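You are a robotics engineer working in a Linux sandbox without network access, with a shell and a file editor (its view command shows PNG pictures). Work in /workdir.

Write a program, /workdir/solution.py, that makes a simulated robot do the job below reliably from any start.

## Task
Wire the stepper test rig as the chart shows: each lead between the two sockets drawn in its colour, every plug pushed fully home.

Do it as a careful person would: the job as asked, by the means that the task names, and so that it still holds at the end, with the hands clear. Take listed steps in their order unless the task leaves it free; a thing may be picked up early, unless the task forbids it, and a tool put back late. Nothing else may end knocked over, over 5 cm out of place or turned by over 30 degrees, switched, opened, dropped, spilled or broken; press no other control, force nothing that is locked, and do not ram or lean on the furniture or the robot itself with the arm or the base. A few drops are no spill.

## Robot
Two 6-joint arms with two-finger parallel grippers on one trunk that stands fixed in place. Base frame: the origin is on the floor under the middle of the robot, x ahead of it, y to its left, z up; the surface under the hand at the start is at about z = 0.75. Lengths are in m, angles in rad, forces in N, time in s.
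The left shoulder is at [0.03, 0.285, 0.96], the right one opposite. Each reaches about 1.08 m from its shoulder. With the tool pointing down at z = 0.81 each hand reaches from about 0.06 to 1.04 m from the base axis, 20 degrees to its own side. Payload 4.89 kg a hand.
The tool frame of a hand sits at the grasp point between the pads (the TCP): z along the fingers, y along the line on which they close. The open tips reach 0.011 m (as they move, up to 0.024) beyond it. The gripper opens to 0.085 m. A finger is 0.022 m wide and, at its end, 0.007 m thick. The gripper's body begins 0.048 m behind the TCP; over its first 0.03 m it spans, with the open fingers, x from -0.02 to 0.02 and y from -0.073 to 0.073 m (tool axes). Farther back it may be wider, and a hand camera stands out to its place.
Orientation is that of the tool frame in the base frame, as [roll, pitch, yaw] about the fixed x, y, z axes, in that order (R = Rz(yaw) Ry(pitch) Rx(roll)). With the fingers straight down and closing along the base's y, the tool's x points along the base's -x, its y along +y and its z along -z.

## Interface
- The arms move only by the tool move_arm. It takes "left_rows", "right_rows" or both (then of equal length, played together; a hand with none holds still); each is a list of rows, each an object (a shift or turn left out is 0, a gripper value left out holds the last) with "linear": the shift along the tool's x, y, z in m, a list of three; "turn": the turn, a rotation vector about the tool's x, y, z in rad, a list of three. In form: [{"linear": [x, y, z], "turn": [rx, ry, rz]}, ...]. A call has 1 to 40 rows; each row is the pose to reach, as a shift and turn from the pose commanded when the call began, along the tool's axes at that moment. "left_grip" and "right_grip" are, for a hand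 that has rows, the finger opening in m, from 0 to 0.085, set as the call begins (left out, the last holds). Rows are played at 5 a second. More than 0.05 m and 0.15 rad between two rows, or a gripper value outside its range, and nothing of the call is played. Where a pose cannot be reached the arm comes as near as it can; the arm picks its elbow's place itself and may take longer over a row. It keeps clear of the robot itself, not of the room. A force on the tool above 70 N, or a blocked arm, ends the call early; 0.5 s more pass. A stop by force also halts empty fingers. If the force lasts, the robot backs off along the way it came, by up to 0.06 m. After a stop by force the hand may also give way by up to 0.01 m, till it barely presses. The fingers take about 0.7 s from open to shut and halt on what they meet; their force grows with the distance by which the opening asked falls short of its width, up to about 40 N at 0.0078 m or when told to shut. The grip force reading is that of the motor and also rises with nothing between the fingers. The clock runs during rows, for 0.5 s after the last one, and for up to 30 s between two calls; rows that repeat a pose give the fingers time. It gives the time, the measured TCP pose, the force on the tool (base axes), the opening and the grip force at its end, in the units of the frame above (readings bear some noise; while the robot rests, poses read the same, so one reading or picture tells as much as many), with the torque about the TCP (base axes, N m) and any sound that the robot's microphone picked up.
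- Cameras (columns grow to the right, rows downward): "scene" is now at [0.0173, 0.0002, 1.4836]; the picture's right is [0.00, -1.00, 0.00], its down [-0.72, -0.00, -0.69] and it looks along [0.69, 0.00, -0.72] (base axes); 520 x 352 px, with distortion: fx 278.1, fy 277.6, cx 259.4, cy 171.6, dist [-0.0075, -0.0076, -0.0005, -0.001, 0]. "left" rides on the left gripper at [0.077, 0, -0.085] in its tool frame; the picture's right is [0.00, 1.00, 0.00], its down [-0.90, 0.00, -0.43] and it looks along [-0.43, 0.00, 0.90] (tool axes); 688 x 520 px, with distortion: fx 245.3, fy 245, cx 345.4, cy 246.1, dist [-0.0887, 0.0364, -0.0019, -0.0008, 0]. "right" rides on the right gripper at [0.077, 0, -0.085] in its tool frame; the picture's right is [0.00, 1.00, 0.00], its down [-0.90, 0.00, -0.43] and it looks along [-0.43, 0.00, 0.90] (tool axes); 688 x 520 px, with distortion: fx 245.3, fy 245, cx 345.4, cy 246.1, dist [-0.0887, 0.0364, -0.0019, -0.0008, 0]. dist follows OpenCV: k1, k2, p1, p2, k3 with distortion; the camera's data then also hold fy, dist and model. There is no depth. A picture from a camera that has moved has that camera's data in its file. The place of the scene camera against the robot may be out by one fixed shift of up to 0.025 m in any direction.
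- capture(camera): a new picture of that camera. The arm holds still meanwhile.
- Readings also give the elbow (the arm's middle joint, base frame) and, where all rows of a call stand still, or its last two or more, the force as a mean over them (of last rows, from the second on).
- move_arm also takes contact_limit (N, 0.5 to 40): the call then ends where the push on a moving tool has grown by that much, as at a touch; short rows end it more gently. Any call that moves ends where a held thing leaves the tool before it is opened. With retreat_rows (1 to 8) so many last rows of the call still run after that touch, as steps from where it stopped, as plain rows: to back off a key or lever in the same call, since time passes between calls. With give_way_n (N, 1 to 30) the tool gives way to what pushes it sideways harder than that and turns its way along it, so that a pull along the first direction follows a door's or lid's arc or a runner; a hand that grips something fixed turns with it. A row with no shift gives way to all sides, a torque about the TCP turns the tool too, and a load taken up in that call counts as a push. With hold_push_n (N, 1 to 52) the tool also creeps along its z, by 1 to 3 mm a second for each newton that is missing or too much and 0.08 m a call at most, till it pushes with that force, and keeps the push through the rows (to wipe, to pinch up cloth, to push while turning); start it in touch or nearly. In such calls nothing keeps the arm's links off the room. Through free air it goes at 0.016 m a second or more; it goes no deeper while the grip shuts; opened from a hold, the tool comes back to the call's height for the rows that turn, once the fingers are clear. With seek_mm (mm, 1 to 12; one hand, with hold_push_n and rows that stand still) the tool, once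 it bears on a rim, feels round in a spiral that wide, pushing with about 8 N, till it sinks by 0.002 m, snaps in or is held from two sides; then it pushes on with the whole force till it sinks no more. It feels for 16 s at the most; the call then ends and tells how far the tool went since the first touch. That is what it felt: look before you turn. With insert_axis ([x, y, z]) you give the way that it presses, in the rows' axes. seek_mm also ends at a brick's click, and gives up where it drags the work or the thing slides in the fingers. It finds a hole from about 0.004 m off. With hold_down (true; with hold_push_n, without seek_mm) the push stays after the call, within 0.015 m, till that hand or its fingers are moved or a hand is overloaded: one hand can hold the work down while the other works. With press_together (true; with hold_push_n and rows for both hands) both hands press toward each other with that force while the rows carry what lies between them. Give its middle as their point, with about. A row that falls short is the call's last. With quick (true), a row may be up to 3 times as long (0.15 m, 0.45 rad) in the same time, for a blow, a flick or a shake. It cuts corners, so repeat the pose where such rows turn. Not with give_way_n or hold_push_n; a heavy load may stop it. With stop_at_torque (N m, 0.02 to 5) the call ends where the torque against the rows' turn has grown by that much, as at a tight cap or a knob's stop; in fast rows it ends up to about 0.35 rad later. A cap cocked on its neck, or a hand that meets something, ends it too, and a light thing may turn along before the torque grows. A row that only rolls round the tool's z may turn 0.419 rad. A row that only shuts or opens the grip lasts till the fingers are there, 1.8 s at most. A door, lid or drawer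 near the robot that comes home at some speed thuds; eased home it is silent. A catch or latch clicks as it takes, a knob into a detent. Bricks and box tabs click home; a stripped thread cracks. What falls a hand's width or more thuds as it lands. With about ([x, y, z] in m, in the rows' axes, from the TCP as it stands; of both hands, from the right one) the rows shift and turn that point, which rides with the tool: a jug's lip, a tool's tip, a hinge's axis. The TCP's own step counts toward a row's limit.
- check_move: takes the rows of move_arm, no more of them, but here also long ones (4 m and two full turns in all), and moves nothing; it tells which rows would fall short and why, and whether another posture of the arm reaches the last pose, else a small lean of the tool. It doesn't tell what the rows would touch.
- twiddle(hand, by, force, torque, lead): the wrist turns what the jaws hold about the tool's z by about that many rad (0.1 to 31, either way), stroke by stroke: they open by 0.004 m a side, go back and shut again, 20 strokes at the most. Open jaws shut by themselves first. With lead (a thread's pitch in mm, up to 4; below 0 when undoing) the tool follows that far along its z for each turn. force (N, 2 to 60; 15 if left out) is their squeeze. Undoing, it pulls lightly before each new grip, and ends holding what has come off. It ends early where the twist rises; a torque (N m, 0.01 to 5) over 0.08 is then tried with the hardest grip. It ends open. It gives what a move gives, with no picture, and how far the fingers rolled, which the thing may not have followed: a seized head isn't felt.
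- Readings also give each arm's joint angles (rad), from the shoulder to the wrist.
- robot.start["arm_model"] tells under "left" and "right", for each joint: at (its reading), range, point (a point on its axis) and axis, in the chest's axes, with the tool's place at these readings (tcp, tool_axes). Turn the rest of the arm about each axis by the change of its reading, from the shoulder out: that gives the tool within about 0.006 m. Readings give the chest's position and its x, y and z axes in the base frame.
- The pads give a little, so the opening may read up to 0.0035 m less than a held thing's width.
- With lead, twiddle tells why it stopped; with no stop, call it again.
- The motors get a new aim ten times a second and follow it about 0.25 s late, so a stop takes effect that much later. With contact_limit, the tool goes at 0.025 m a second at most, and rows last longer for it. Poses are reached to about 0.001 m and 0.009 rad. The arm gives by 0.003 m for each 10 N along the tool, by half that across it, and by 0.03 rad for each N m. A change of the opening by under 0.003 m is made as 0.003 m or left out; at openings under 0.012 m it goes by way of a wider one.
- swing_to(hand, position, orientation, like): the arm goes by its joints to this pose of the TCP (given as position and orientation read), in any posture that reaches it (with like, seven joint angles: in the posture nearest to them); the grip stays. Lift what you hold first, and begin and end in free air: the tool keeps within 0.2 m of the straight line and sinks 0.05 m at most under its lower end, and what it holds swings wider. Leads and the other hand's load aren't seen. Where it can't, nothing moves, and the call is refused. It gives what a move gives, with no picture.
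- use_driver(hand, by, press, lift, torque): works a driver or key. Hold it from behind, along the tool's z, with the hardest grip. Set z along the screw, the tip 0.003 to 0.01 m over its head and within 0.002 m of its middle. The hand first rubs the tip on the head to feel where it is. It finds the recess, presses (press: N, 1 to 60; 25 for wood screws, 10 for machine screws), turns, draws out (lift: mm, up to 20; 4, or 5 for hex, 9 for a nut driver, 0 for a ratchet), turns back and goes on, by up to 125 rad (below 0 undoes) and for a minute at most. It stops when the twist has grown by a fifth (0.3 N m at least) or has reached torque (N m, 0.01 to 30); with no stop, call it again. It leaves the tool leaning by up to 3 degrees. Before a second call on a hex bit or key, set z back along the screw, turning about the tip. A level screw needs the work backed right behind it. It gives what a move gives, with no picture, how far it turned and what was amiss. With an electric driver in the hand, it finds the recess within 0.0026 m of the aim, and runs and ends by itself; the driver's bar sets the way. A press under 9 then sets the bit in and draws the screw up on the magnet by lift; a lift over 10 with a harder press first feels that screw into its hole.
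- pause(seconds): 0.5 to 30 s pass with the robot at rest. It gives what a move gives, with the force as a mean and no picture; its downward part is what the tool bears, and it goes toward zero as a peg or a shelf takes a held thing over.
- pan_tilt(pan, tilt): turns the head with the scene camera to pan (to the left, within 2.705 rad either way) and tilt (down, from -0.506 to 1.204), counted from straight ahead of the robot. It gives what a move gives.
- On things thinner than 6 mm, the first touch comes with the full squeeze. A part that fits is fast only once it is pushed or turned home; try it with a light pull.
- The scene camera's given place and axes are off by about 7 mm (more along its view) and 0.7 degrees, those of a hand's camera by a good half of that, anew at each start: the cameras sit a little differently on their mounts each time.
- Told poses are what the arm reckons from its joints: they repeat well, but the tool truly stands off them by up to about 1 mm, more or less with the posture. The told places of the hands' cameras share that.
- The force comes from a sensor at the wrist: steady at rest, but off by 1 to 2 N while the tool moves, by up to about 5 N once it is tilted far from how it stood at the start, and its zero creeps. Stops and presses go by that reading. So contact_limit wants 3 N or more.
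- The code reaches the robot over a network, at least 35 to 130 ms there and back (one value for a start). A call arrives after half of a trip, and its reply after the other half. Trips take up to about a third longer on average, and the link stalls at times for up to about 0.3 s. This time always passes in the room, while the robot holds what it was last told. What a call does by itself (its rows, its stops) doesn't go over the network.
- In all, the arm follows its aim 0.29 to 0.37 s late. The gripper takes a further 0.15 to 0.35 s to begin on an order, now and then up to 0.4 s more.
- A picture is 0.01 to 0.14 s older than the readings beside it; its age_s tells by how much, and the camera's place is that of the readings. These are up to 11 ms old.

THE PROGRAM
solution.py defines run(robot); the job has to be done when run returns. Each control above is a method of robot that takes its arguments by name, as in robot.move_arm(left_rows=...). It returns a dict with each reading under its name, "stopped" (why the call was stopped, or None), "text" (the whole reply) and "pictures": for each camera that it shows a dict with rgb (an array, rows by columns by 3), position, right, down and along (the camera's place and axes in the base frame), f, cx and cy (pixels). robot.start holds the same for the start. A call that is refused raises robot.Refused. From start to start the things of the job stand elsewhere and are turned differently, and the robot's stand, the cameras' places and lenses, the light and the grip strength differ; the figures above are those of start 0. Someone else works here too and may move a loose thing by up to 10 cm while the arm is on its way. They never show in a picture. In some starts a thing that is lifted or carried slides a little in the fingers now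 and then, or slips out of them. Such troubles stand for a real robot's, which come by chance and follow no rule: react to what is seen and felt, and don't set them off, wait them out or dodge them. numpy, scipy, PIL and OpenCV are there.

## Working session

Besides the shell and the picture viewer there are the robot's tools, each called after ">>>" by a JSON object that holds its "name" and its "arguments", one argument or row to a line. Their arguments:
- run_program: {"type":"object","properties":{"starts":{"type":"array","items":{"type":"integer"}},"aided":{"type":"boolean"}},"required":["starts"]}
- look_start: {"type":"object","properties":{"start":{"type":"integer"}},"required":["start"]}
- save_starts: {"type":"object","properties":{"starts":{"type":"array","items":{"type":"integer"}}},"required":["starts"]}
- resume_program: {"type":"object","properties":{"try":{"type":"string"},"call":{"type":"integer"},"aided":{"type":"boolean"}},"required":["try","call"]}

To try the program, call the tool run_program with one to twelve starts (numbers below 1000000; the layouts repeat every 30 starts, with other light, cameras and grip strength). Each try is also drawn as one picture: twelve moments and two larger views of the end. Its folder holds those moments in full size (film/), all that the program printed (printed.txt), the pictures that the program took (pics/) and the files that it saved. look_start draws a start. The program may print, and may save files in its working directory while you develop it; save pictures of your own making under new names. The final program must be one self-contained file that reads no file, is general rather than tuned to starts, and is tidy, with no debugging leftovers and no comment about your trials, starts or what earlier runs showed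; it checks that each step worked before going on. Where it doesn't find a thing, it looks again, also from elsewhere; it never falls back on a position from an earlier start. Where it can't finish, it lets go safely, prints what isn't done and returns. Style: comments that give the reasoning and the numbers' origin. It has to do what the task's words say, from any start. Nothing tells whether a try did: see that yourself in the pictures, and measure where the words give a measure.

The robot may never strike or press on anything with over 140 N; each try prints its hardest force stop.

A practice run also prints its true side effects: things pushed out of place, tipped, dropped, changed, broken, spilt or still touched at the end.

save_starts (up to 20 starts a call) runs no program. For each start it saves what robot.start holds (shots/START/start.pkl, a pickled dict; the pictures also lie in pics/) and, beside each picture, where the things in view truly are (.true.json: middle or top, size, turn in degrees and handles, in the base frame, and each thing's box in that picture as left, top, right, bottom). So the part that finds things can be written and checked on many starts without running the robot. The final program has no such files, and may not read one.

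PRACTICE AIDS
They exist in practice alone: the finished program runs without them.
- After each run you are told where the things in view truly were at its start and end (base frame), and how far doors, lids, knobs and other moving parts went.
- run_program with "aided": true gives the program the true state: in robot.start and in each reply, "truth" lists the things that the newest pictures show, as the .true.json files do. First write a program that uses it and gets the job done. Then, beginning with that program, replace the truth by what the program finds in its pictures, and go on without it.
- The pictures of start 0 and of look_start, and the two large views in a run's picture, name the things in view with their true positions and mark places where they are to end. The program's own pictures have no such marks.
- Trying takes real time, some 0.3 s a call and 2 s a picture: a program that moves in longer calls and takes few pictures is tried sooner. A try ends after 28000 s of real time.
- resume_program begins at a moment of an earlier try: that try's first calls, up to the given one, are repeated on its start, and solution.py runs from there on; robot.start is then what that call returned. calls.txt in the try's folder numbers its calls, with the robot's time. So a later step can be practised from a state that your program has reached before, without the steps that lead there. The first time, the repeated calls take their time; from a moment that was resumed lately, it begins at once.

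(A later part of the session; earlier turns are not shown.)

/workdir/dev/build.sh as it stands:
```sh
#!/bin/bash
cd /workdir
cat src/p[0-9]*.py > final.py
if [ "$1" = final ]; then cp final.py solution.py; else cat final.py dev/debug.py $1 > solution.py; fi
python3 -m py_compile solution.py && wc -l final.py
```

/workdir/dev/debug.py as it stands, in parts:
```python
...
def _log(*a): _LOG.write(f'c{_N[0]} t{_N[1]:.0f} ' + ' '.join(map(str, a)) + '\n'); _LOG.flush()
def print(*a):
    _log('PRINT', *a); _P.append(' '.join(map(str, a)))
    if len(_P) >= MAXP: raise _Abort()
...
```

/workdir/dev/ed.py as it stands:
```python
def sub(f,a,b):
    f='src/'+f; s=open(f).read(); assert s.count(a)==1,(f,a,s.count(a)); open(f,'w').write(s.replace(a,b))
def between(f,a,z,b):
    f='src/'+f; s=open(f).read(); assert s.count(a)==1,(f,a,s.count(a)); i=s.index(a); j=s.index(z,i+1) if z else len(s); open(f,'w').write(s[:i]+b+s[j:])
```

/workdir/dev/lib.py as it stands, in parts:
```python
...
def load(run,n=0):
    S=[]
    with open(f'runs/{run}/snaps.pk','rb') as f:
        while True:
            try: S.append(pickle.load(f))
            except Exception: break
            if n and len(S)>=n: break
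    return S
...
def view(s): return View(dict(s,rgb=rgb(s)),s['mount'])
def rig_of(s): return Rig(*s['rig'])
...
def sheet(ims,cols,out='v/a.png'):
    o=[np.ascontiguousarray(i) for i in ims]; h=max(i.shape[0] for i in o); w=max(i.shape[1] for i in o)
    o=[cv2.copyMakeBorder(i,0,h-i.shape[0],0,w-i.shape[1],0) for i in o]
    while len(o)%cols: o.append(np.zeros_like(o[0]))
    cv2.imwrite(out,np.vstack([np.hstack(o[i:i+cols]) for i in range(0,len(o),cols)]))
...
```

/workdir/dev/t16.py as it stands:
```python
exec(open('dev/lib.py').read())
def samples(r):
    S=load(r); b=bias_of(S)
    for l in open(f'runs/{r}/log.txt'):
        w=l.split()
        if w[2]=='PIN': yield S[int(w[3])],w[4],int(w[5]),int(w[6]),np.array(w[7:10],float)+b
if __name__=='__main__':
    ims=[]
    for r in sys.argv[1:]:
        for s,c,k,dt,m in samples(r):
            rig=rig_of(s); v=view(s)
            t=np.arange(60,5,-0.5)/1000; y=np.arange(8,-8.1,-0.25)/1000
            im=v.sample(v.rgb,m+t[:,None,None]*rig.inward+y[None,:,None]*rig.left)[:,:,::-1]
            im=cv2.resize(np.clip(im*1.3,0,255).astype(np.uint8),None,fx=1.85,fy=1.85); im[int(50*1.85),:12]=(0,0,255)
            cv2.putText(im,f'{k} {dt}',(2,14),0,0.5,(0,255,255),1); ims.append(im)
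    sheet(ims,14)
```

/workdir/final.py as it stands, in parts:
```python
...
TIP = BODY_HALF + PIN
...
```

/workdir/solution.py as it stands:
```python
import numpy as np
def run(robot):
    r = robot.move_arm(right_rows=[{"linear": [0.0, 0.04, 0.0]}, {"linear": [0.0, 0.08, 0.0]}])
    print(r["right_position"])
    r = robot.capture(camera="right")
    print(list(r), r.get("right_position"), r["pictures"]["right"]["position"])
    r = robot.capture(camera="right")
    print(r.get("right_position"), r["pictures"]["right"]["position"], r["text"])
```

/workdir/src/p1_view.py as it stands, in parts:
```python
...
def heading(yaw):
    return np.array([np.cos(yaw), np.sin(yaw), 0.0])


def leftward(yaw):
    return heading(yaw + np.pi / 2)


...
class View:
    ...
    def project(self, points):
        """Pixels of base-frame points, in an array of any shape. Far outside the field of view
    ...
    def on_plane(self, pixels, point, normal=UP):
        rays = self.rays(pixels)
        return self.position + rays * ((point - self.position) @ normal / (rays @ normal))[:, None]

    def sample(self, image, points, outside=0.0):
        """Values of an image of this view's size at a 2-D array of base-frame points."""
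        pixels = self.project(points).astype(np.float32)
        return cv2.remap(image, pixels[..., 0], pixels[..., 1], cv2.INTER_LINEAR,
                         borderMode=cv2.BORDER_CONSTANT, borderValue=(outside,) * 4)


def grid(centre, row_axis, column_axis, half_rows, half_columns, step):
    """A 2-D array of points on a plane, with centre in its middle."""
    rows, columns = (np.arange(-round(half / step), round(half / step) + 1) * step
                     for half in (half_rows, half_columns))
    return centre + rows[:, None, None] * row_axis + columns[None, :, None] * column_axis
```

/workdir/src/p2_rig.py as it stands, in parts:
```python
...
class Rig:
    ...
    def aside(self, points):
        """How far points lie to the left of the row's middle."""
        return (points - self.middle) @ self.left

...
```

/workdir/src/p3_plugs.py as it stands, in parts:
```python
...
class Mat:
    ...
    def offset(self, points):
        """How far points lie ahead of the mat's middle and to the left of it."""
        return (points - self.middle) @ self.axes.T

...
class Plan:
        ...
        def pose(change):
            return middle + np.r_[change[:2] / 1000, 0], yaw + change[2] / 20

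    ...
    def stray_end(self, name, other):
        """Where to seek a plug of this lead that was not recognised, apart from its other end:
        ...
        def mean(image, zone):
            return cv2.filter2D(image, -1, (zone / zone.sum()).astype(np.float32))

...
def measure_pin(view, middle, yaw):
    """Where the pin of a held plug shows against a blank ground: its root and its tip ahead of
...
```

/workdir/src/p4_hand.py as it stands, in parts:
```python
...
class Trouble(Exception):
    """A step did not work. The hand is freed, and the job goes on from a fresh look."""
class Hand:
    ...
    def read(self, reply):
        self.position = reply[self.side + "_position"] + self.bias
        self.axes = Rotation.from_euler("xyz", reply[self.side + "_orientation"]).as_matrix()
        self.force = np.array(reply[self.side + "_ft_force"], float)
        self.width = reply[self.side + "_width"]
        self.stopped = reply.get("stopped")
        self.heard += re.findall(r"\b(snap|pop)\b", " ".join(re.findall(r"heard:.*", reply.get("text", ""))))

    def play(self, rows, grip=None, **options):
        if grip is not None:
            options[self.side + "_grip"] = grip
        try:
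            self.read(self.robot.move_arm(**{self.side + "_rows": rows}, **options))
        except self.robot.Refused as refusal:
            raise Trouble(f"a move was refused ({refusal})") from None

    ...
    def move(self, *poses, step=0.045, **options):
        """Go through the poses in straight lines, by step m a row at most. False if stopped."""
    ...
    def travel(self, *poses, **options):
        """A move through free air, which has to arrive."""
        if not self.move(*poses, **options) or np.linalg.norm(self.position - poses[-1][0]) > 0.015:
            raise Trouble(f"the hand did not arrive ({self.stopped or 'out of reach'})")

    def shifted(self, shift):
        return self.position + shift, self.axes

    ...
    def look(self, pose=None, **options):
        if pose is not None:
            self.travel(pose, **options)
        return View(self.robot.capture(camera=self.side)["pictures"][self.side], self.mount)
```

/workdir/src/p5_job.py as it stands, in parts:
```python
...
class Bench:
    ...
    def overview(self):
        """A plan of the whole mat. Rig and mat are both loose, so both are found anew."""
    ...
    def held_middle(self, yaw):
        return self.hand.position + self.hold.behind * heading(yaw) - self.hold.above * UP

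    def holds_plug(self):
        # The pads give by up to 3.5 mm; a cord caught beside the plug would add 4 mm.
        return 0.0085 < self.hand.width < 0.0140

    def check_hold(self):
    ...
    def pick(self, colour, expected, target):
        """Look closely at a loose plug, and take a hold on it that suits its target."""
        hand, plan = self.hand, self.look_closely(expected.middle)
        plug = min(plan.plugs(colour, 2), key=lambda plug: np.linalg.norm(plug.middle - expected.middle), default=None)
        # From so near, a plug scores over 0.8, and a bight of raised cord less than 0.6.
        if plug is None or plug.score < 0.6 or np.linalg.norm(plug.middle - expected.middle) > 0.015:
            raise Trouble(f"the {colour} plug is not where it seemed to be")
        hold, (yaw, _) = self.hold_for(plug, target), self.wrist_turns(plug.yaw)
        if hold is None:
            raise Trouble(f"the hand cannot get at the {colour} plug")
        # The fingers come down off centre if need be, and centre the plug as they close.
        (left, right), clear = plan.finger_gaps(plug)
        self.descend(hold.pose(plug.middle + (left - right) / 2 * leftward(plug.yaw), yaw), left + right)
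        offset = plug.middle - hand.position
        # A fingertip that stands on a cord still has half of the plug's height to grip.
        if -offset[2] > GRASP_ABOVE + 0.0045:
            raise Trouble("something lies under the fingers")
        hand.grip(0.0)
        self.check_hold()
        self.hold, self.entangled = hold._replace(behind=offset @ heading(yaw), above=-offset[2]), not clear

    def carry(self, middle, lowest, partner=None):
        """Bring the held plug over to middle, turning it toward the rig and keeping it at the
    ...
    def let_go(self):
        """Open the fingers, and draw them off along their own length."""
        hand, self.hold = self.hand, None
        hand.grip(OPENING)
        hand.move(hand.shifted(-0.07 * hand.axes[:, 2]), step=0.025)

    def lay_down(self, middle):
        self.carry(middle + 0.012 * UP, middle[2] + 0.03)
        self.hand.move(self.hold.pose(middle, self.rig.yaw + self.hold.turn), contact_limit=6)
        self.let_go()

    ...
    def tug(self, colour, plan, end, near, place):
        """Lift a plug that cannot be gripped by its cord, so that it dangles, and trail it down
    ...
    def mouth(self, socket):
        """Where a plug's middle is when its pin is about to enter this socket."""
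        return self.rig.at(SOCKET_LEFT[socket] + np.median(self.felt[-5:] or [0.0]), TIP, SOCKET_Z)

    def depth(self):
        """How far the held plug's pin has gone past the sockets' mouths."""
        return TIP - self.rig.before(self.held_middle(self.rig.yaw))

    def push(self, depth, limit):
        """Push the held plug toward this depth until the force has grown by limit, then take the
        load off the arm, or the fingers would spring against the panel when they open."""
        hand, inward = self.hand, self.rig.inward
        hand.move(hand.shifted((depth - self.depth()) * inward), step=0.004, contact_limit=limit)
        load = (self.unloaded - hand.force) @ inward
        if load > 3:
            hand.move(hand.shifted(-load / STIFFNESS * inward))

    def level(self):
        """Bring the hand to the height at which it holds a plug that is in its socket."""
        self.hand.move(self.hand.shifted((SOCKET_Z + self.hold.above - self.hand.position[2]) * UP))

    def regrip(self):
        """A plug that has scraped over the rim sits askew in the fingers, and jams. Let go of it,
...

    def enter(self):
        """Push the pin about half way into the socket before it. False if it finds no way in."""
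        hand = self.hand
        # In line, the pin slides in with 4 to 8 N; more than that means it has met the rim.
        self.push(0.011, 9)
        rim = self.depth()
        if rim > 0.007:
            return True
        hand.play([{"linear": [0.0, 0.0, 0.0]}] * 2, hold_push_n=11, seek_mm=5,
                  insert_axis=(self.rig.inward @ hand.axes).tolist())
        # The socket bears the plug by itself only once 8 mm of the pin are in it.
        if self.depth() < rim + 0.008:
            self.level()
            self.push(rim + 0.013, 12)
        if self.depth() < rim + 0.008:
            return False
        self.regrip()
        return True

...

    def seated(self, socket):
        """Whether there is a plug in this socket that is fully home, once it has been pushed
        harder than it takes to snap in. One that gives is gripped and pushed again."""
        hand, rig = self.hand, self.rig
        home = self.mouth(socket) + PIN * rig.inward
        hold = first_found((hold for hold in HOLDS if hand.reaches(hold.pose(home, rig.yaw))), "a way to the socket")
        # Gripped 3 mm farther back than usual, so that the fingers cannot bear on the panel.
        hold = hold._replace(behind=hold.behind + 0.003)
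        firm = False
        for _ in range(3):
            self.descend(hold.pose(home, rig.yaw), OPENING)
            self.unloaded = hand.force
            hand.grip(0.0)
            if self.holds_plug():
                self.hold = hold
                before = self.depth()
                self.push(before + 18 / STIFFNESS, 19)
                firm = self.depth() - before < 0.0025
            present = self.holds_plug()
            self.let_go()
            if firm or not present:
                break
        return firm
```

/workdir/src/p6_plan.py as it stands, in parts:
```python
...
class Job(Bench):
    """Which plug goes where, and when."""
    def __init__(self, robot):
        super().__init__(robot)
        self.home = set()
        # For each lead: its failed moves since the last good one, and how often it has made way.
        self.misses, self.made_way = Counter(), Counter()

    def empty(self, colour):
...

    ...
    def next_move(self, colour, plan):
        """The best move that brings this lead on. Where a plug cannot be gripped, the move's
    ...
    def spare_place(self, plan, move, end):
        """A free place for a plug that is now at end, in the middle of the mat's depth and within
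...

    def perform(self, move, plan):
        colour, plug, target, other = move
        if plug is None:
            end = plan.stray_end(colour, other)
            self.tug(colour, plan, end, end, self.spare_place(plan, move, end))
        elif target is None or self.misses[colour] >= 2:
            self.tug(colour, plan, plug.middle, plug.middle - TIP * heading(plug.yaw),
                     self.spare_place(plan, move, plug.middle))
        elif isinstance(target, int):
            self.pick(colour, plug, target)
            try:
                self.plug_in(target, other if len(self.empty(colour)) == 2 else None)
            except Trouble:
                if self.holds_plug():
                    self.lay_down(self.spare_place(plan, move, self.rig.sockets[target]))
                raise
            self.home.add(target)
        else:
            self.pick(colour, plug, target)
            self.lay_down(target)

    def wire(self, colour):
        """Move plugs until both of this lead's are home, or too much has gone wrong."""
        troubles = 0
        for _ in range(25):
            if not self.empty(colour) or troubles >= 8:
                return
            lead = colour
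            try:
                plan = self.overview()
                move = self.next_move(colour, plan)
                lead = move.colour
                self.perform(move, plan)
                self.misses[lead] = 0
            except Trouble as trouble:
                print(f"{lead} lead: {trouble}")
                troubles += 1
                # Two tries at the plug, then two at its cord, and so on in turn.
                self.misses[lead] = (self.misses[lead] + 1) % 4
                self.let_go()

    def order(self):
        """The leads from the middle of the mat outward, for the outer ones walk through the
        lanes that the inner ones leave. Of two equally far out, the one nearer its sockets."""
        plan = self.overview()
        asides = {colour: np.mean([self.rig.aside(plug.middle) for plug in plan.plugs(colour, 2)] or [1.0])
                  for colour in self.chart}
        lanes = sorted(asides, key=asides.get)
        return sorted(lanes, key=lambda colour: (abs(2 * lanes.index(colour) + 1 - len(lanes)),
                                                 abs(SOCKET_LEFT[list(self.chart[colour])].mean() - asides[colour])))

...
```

View /workdir/v/a.png

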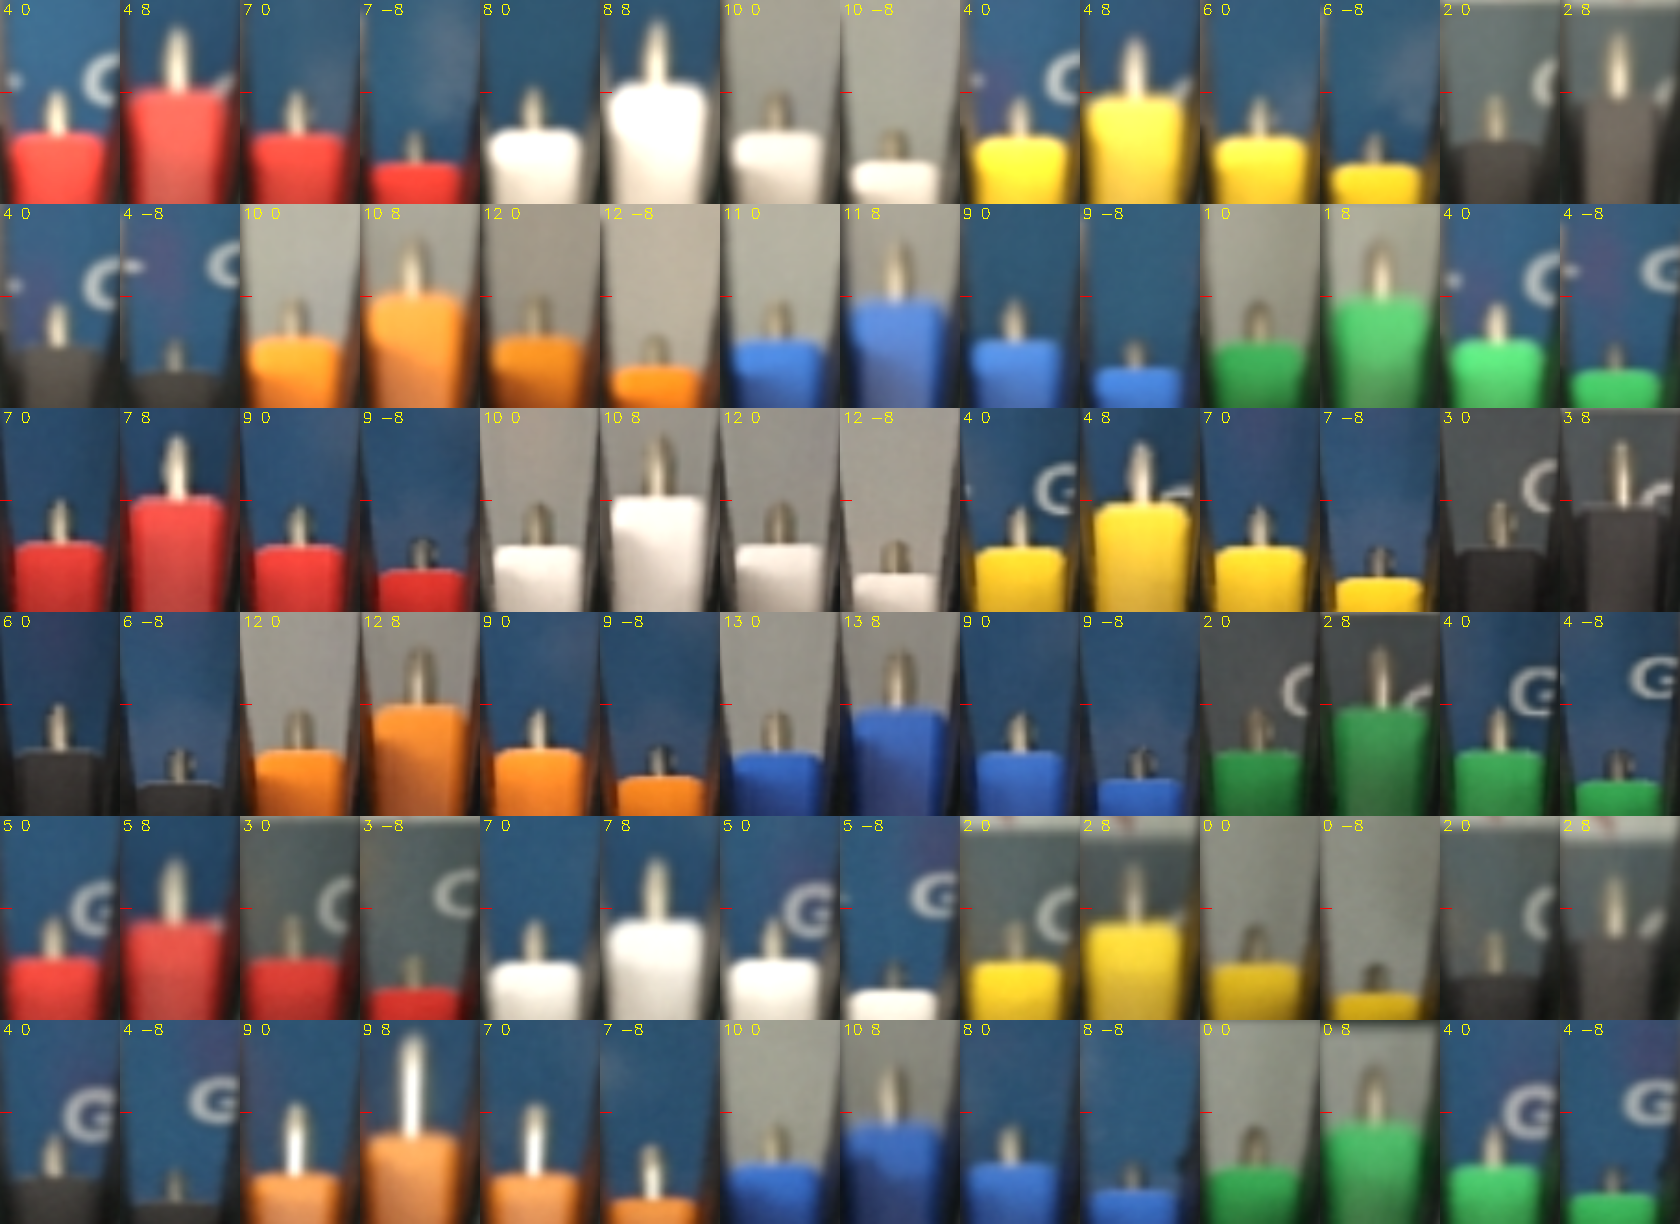

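```bash
cd /workdir; cat > /tmp/e.py <<'E'
exec(open('dev/ed.py').read())
between('p3_plugs.py','def measure_pin',None,'''def measure_pin(view, middle, yaw):
    """How far ahead of a held plug's supposed middle its pin seems to begin and to end, as seen
    against a blank ground."""
    step = 0.00025
    points = grid(middle + 0.028 * heading(yaw), heading(yaw), leftward(yaw), 0.024, 0.0045, step)
    patch = np.log(view.sample(cv2.GaussianBlur(view.rgb, (0, 0), 0.6), points) + 15)
    # The pin fills the middle 3 mm. The outer 1 mm on each side is on the body, but beside the pin.
    pin, sides = patch[:, 12:-12], (patch[:, :5].mean(1), patch[:, -5:].mean(1))
    # A label on the panel spoils only one side, so the weaker sign of the two counts.
    root = np.minimum(*(np.linalg.norm(side[8:] - side[:-8], axis=1) for side in sides))[:-40].argmax() + 4
    contrast = np.minimum(*(np.sqrt(np.mean((pin - side[:, None]) ** 2, (1, 2))) for side in sides))[root:]
    tip = root + np.cumsum(contrast - 0.35 * contrast[:60].max()).argmax()
    return (points[[root, tip], 0] - middle) @ heading(yaw)


''')
E
python3 /tmp/e.py
cat > dev/t17.py <<'E'
__name__='x'; exec(open('dev/t16.py').read())
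for r in sys.argv[1:]:
    o={0:[],8:[],-8:[]}
    for s,c,k,dt,m in samples(r): o[dt].append(np.array(measure_pin(view(s),m,rig_of(s).yaw))*1000)
    print(r)
    for dt,a in o.items():
        a=np.array(a); print(' ',dt,'tip',a[:,1].round().astype(int),'len',(a[:,1]-a[:,0]).round(1)); 
E
python3 dev/t17.py 016_start33 016_start47 016_start41 016_start52
```

```text
016_start33
  0 tip [33 34 36 35 32 33 34 32 35 36 34 34 34 33] len [ 8.   9.5 11.5 11.   9.   9.2 12.2 11.  12.  13.2 11.2 10.7 12.7  9.2]
  8 tip [52 52 50 50 49 48 49] len [14.5 14.3 14.8 17.3 14.  15.5 16. ]
  -8 tip [25 25 24 24 25 23 23] len [ 8.2  8.7  8.3  9.5 10.2  7.5  7.8]
016_start47
  0 tip [35 33 34 35 32 33 35 35 34 34 33 32 34 34] len [10.2  9.  11.5 11.5  9.5 10.5 13.3 13.5 12.   9.8 11.7 10.  10.8 10.2]
  8 tip [52 52 50 50 50 50 49] len [15.  15.5 16.  18.  17.5 17.3 15.5]
  -8 tip [24 24 22 23 24 23 23] len [7.8 9.  8.  9.5 7.5 7.8 8. ]
016_start41
  0 tip [32 33 32 39 31 31 28 39 37 37 32 32 31 41] len [ 8.7 11.2 11.2 17.7 10.5 12.5 12.  22.8 18.  18.8 11.7 10.  12.5 19.5]
  8 tip [49 49 46 43 52 47 48] len [15.8 16.3 13.3 16.  22.2 15.8 17.7]
  -8 tip [23 21 20 20 26 22 43] len [10.3  8.5 10.   9.8 14.2  8.  29.7]
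016_start52
  0 tip [33 35 35 34 36 36 36 34 34 36 36 36 36 36] len [10.  11.2 10.  10.7 11.3 12.  12.7  9.5 10.8 11.5 11.2  9.8 12.5 10.5]
  8 tip [52 51 50 52 49 52 52] len [14.5 15.  13.5 15.5 12.7 14.  17.2]
  -8 tip [23 25 25 24 25 25 25] len [ 7.3  8.2 10.2  8.   9.8  8.   7.5]
```

```bash
cd /workdir; cat dev/ins2.py; python3 dev/ins2.py runs/013_* | cut -c1-220 | tail -70
```

```text
import re,sys,glob
# per insertion that was not plain: the calls' (du, depth, dz, force)
tot=0
for r in sys.argv[1:]:
    L=open(f'{r}/log.txt').read().split('\n'); n=0; out=[]
    for i,l in enumerate(L):
        if 'PLUG_IN' not in l: continue
        n+=1; tot+=1; seq=[]; u0=None
        for m in L[i+2:]:
            if '  . move' not in m or "0.026" in m: break
            u,d,z=map(float,re.search(r'u(-?[\d.]+) d(-?[\d.]+) z([\d.]+)',m).groups()); g=re.search(r' g(\d+)',m).group(1); w=re.search(r' w([\d.]+)',m).group(1)
            if u0 is None: u0,z0=u,z; continue
            k='S' if 'seek' in m else 'p' if 'contact' in m else 'G' if "gri': 0.0}" in m else None
            if k=='G': seq.append('G' if float(w)>5 else 'LOST')
            elif k: seq.append(k+('%.0f'%(39.5-d))+('(%+.1f,%+.1f)'%(u-u0,z-z0) if k=='S' else '')+('!' if 'snap' in m else ''))
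        if len(seq)>2 or not any('!' in s for s in seq): out.append(f'[{n}] '+' '.join(seq))
    print(r[14:],'g'+g,n,' '.join(out))
print(tot)
60 g25 14 [4] p0 S5(+1.3,-5.7) p10 G p13 G p16! [7] p3 S11(-2.6,+0.7) G p14 G p18! [12] p1 S11(-1.6,+0.4) G p16! [13] p8 p13 G p13!
66 g36 14 [1] p-0 S11(-0.6,+0.7) G p13 G p16! [11] p10 p13 G p18!
67 g28 16 [3] p2 S12(+0.9,+0.0) G p18! [8] p3 S14(-0.5,+0.7) G p19! [11] p2 S21(-0.2,-2.1) G p23 G p23 G p24 [12] p5 S5(-2.0,+5.0) p6 [14] p3 S12(-0.7,+0.4) G p19!
68 g40 14 [1] p10 p11 G p17!
69 g33 15 [1] p-0 S13(-2.9,-0.5) G p18! [11] p0 S4(+0.8,-5.6) p5
70 g32 15 [1] p0 S11(-2.3,+1.3) G p18! [3] p-1 S10(-0.3,+2.5) G p13 G p17! [9] p2 S8(+5.6,-2.3) p14 G p17 G p20 G p20 [11] p11 p13 G p18!
71 g29 14 [2] p10 p12 G p17! [6] p11 p15 G p20!
72 g36 14 [3] p3 S14(+0.9,+0.0) G p19!
74 g27 14 [3] p2 S12(+0.7,+1.4) G p18! [5] p2 S10(-0.4,-1.0) G p14 G p15! [7] p4 S13(+0.3,-1.2) G p18! [10] p8 p11 G p13! [12] p-1 S10(+0.3,+0.2) G p16!
75 g38 14 [7] p2 S14(-0.8,+0.1) G p19!
76 g31 15 [8] p-0 S4(+0.5,-4.2) p6
78 g42 14 [1] p-0 S13(-2.4,-0.1) G p18! [5] p0 S12(+1.5,+0.2) G p18!
173
```

```bash
cd /workdir; cat > dev/t22.py <<'E'
exec(open('dev/lib.py').read())
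ims=[]
for r in ('016_start33','016_start41'):
    S=load(r,12); rig=rig_of(S[-1]); s=S[1]; s['mount']=S[-1]['mount']; v=view(s)
    im=v.sample(v.rgb,grid(rig.middle+0.01*UP,-UP,-rig.left,0.07,0.34,0.0005))[:,:,::-1]; ims.append(np.clip(im*1.2,0,255).astype(np.uint8))
sheet(ims,1)
E
python3 dev/t22.py
```

```text
(no output)
```

View /workdir/v/a.png

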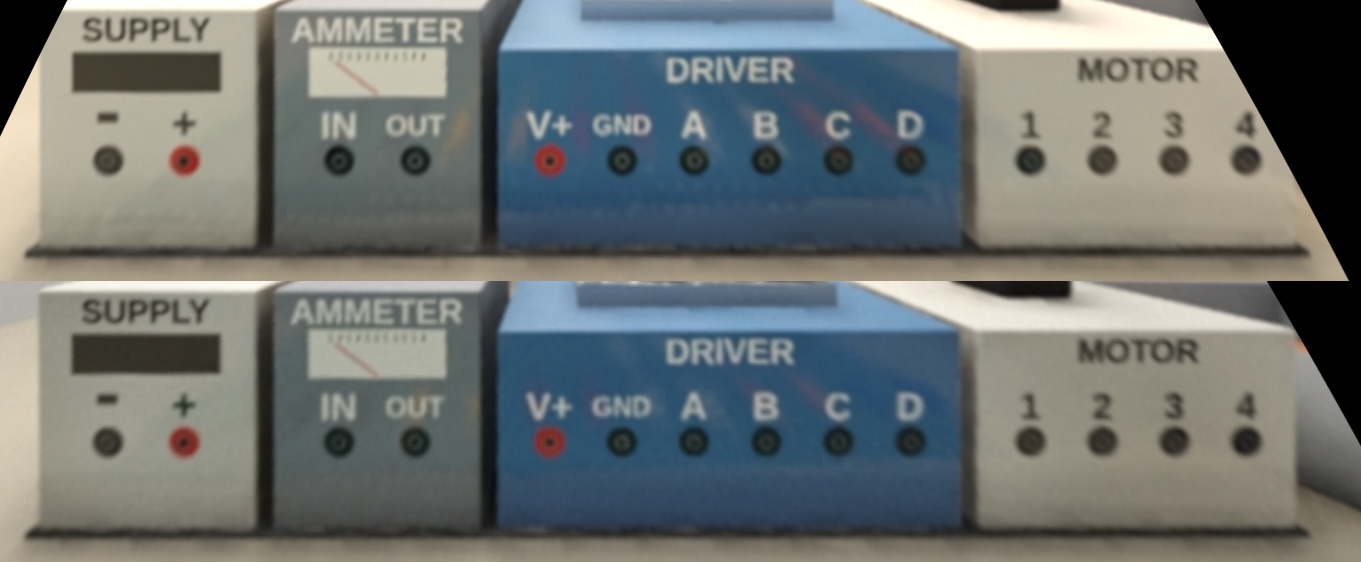

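```bash
cd /workdir; grep -h "seek_mm" runs/013_*/log.txt | sed 's/.*seek_mm.: 5}//' | cut -c1-260 | sed 's/ F \[[^]]*\]//' | head -30
```

```text
 u-114.8 d34.8 z815.8 w11.9 g24 
 u282.1 d28.1 z822.5 w11.9 g25 stopped in row 2 (right hand): it sank and bears again, or is held from two sides; the commanded pose is now the measured one
 u-9.0 d28.8 z822.0 w11.9 g25 stopped in row 2 (right hand): it sank and bears again, or is held from two sides; the commanded pose is now the measured one
 u247.0 d28.8 z823.1 w12.1 g36 stopped in row 2 (right hand): it sank and bears again, or is held from two sides; the commanded pose is now the measured one
 u-282.3 d27.3 z822.2 w12.0 g28 stopped in row 2 (right hand): it sank and bears again, or is held from two sides; the commanded pose is now the measured one
 u285.9 d26.0 z822.0 w12.0 g29 stopped in row 2 (right hand): it sank and bears again, or is held from two sides; the commanded pose is now the measured one
 u-174.8 d18.8 z820.7 w12.0 g29 stopped in row 2 (right hand): it sank and bears again, or is held from two sides; the commanded pose is now the measured one
 u-176.9 d34.3 z826.9 w12.0 g29 
 u-6.7 d27.4 z821.8 w12.0 g29 stopped in row 2 (right hand): it sank and bears again, or is held from two sides; the commanded pose is now the measured one
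 u244.9 d26.6 z820.9 w12.0 g33 stopped in row 2 (right hand): it sank and bears again, or is held from two sides; the commanded pose is now the measured one
 u-175.9 d35.7 z815.2 w12.0 g33 stopped in row 2 (right hand): it sank and bears again, or is held from two sides; the commanded pose is now the measured one
 u246.0 d28.1 z822.5 w12.1 g33 stopped in row 2 (right hand): it sank and bears again, or is held from two sides; the commanded pose is now the measured one
 u-285.1 d29.9 z824.0 w12.1 g32 stopped in row 2 (right hand): it sank and bears again, or is held from two sides; the commanded pose is now the measured one
 u136.1 d31.0 z818.9 w12.1 g33 
 u-281.0 d26.0 z821.5 w12.0 g36 stopped in row 2 (right hand): it sank and bears again, or is held from two sides; the commanded pose is now the measured one
 u-283.9 d27.3 z823.0 w12.0 g27 stopped in row 2 (right hand): it sank and bears again, or is held from two sides; the commanded pose is now the measured one
 u-213.0 d29.5 z820.4 w12.0 g27 stopped in row 2 (right hand): it sank and bears again, or is held from two sides; the commanded pose is now the measured one
 u284.6 d26.4 z820.7 w12.0 g27 stopped in row 2 (right hand): it sank and bears again, or is held from two sides; the commanded pose is now the measured one
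 u-175.7 d29.7 z822.2 w12.0 g27 stopped in row 2 (right hand): it sank and bears again, or is held from two sides; the commanded pose is now the measured one
 u286.5 d25.7 z822.5 w12.0 g38 stopped in row 2 (right hand): it sank and bears again, or is held from two sides; the commanded pose is now the measured one
 u30.2 d35.0 z817.5 w12.1 g31 stopped in row 2 (right hand): it sank and bears again, or is held from two sides; the commanded pose is now the measured one
 u245.1 d26.7 z821.5 w12.0 g42 stopped in row 2 (right hand): it sank and bears again, or is held from two sides; the commanded pose is now the measured one
 u-212.6 d28.0 z823.0 w12.0 g42 stopped in row 2 (right hand): it sank and bears again, or is held from two sides; the commanded pose is now the measured one
```

```bash
cd /workdir; cat > /tmp/e.py <<'E'
exec(open('dev/ed.py').read())
between('p3_plugs.py','def measure_pin',None,'''def pin_error(view, middle, yaw):
    """How far a held plug's pin seems to begin and to end ahead of where it should, as seen
    from behind and above against a blank ground."""
    ahead = heading(yaw)
    points = grid(middle + 0.028 * ahead, ahead, leftward(yaw), 0.024, 0.0045, 0.00025)
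    patch = np.log(view.sample(cv2.GaussianBlur(view.rgb, (0, 0), 0.6), points) + 15)
    # The pin fills the middle 3 mm. The outer 1 mm on each side is on the body, but beside the pin.
    pin, sides = patch[:, 12:-12], (patch[:, :5].mean(1), patch[:, -5:].mean(1))
    # A reflection spoils only one side, so the weaker sign of the two counts.
    root = np.minimum(*(np.linalg.norm(side[8:] - side[:-8], axis=1) for side in sides))[:-40].argmax() + 4
    contrast = np.minimum(*(np.sqrt(np.mean((pin - side[:, None]) ** 2, (1, 2))) for side in sides))[root:]
    tip = root + np.cumsum(contrast - 0.35 * contrast[:60].max()).argmax()
    # The body's upper edge hides the pin's true root.
    due = middle + np.array([BODY_HALF * ahead + 0.005 * UP, TIP * ahead + 0.0005 * UP])
    return (points[[root, tip], 0] - view.on_plane(view.project(due), middle)) @ ahead


''')
between('p5_job.py','    def enter(self):','    def seated(','''    def pin_is_true(self):
        """Whether the plug still sits in the fingers as it was taken. It is drawn back until its
        pin shows against the blank panel under the socket."""
        view = self.hand.look(self.at_depth(-0.036), step=0.02)
        root, tip = pin_error(view, self.held_middle(self.rig.yaw), self.rig.yaw)
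        # Each degree that the plug has tipped makes the pin look 0.5 mm longer or shorter.
        return abs(tip - root) < 0.004 and abs(tip) < 0.005

    def enter(self):
        """Push the pin about half way into the socket before it. False if it finds no way in."""
        hand = self.hand
        # In line, the pin slides in with 4 to 8 N; more than that means it has met the rim.
        self.push(0.011, 9)
        rim = self.depth()
        if rim > 0.007:
            return True
        # Feeling for the hole with a plug that has tipped would only turn it over in the fingers.
        if not self.pin_is_true():
            return False
        hand.travel(self.at_depth(rim - 0.002), step=0.01)
        hand.play([{"linear": [0.0, 0.0, 0.0]}] * 2, hold_push_n=11, seek_mm=5,
                  insert_axis=(self.rig.inward @ hand.axes).tolist())
        # The feeling stops by itself when the pin sinks in.
        if not hand.stopped:
            return False
        if self.depth() < rim + 0.008:
            self.level()
            self.push(rim + 0.013, 12)
        # The socket bears the plug by itself only once 8 mm of the pin are in it. If the hand has
        # gone farther than the pin is long, the plug has given way.
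        if not rim + 0.008 < self.depth() < PIN:
            return False
        self.regrip()
        return True

    def plug_in(self, socket, partner):
        hand, rig = self.hand, self.rig
        # The cord's drag makes the pin droop by about half a millimetre.
        aim = self.mouth(socket) + 0.0006 * UP
        # The plug passes over those already home, and comes down 12 mm short of the panel.
        self.carry(aim - 0.012 * rig.inward, SOCKET_Z + 0.035, partner)
        # A long move ends up to 1 mm off; two short ones take that out.
        for short in (0.008, 0.004):
            hand.travel(self.hold.pose(aim - short * rig.inward, rig.yaw))
        self.unloaded = hand.force
        hand.heard.clear()
        entered = self.enter()
        # It snaps home at about 14 N. From about 22 N on the whole rig begins to slide.
        for limit in (19, 21, 25):
            if "snap" in hand.heard or not entered:
                break
            if limit > 19:
                self.regrip()
            self.push(PIN + 0.008, limit)
        if "snap" not in hand.heard:
            hand.move(self.at_depth(min(self.depth(), -0.010)), step=0.01)
            raise Trouble(f"the plug did not go into {SOCKET_NAMES[socket]}")
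        self.felt.append(rig.aside(hand.position) - SOCKET_LEFT[socket])
        self.let_go()

''')
sub('p5_job.py','''    def push(self, depth, limit):''','''    def at_depth(self, depth):
        """The hand's pose when it has moved straight in or out to this depth."""
        return self.hand.shifted((depth - self.depth()) * self.rig.inward)

    def push(self, depth, limit):''')
sub('p5_job.py','''hand.move(hand.shifted((depth - self.depth()) * inward), step=0.004''','''hand.move(self.at_depth(depth), step=0.004''')
sub('p5_job.py','''        # The pads give by up to 3.5 mm; a cord caught beside the plug would add 4 mm.
        return 0.0085 < self.hand.width < 0.0140
''','''        # The pads give by up to 3.5 mm, and from edge to edge the body measures 16.5 mm.
        return 0.0085 < self.hand.width < 0.0175
''')
sub('p5_job.py','''        self.hold, self.entangled = hold._replace(behind=offset @ heading(yaw), above=-offset[2]), not clear
''','''        # A wide grip means a cord caught beside the plug, or a plug that its cord has rolled onto
        # an edge, and whose axis is higher for that.
        roll = max(hand.width / 2 - BODY_HALF_WIDTH, 0.0)
        if roll > 0.001 and not clear:
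            raise Trouble("a cord is caught beside the plug")
        self.hold = hold._replace(behind=offset @ heading(yaw), above=-offset[2] - roll)
        self.entangled = roll > 0.001 or not clear
''')
between('p6_plan.py','    def perform(','    def order(','''    def perform(self, move, plan):
        colour, plug, target, other = move
        if plug is None:
            end = plan.stray_end(colour, other)
            return self.tug(colour, plan, end, end, self.spare_place(plan, move, end))
        # Two tries at the plug, then two at its cord, and so on in turn.
        by_cord = target is None or self.misses[colour] % 4 >= 2
        self.misses[colour] += 1
        if by_cord:
            self.tug(colour, plan, plug.middle, plug.middle - TIP * heading(plug.yaw),
                     self.spare_place(plan, move, plug.middle))
        else:
            self.pick(colour, plug, target)
        self.misses[colour] = 0
        if by_cord:
            return
        if not isinstance(target, int):
            return self.lay_down(target)
        try:
            self.plug_in(target, other if len(self.empty(colour)) == 2 else None)
        except Trouble:
            if self.holds_plug():
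                self.lay_down(self.spare_place(plan, move, self.rig.sockets[target]))
            raise
        self.home.add(target)

    def wire(self, colour):
        """Move plugs until both of this lead's are home, or too much has gone wrong."""
        troubles = 0
        for _ in range(25):
            if not self.empty(colour) or troubles >= 8:
                return
            try:
                plan = self.overview()
                self.perform(self.next_move(colour, plan), plan)
            except Trouble as trouble:
                print(f"While wiring the {colour} lead: {trouble}.")
                troubles += 1
                self.let_go()

''')
sub('p6_plan.py','''its failed moves since the last good one''','''how often in a row the hand got no hold of it''')
E
python3 /tmp/e.py; sed -n 1,20p src/p6_plan.py; grep -n "def perform" -A32 src/p6_plan.py
```

```text
# ---------------------------------------------------------------- the job

# A plug goes to its target, a socket's number or a place on the mat. other is where the lead's
# other end is, if known. plug is None if it cannot be made out.
Move = namedtuple("Move", "colour plug target other")


class Job(Bench):
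    """Which plug goes where, and when."""

    def __init__(self, robot):
        super().__init__(robot)
        self.home = set()
        # For each lead: how often in a row the hand got no hold of it, and how often it has made way.
        self.misses, self.made_way = Counter(), Counter()

    def empty(self, colour):
        return [socket for socket in self.chart[colour] if socket not in self.home]

    def other_end(self, colour, plug, plugs):
147:    def perform(self, move, plan):
148-        colour, plug, target, other = move
149-        if plug is None:
150-            end = plan.stray_end(colour, other)
151-            return self.tug(colour, plan, end, end, self.spare_place(plan, move, end))
152-        # Two tries at the plug, then two at its cord, and so on in turn.
153-        by_cord = target is None or self.misses[colour] % 4 >= 2
154-        self.misses[colour] += 1
155-        if by_cord:
156-            self.tug(colour, plan, plug.middle, plug.middle - TIP * heading(plug.yaw),
157-                     self.spare_place(plan, move, plug.middle))
158-        else:
159-            self.pick(colour, plug, target)
160-        self.misses[colour] = 0
161-        if by_cord:
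162-            return
163-        if not isinstance(target, int):
164-            return self.lay_down(target)
165-        try:
166-            self.plug_in(target, other if len(self.empty(colour)) == 2 else None)
167-        except Trouble:
168-            if self.holds_plug():
169-                self.lay_down(self.spare_place(plan, move, self.rig.sockets[target]))
170-            raise
171-        self.home.add(target)
172-
173-    def wire(self, colour):
174-        """Move plugs until both of this lead's are home, or too much has gone wrong."""
175-        troubles = 0
176-        for _ in range(25):
177-            if not self.empty(colour) or troubles >= 8:
178-                return
179-            try:
```

```bash
cd /workdir; cat > /tmp/e.py <<'E'
exec(open('dev/ed.py').read())
between('p6_plan.py','    def perform(','    def wire(','''    def perform(self, move, plan):
        colour, plug, target, other = move
        # Two tries at the plug, then two at its cord, and so on in turn.
        by_cord = target is None or self.misses[colour] % 4 >= 2
        self.misses[colour] += 1
        if by_cord:
            end = plan.stray_end(colour, other) if plug is None else plug.middle
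            near = end if plug is None else end - TIP * heading(plug.yaw)
            self.tug(colour, plan, end, near, self.spare_place(plan, move, end))
            self.misses[colour] = 0
        else:
            self.pick(colour, plug, target)
            self.misses[colour] = 0
            self.deliver(move, plan)

    def deliver(self, move, plan):
        """Take the held plug to its target. One that does not go in is laid down for a new try."""
        if not isinstance(move.target, int):
            return self.lay_down(move.target)
        try:
            self.plug_in(move.target, move.other if len(self.empty(move.colour)) == 2 else None)
        except Trouble:
            if self.holds_plug():
                self.lay_down(self.spare_place(plan, move, self.rig.sockets[move.target]))
            raise
        self.home.add(move.target)

''')
E
python3 /tmp/e.py
cat >> dev/debug.py <<'E'
_pe = pin_error
def pin_error(view, middle, yaw):
    r = _pe(view, middle, yaw); _log('PIN', _N[2] - 1, 'x', 0, 0, *middle, 'root %.1f tip %.1f len %.1f' % (r[0] * 1000, r[1] * 1000, (r[1] - r[0]) * 1000)); return r
E
cat > dev/x_look.py <<'E'
_enter = Job.enter
def _e(self):
    p, R = self.hand.position, self.hand.axes
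    self.pin_is_true()
    self.hand.travel((p - 0.004 * self.rig.inward, R)); self.hand.travel((p, R))
    self.unloaded = self.hand.force
    _log('ENTER')
    return _enter(self)
Job.enter = _e
E
dev/build.sh dev/x_look.py
```

```text
1338 final.py
```

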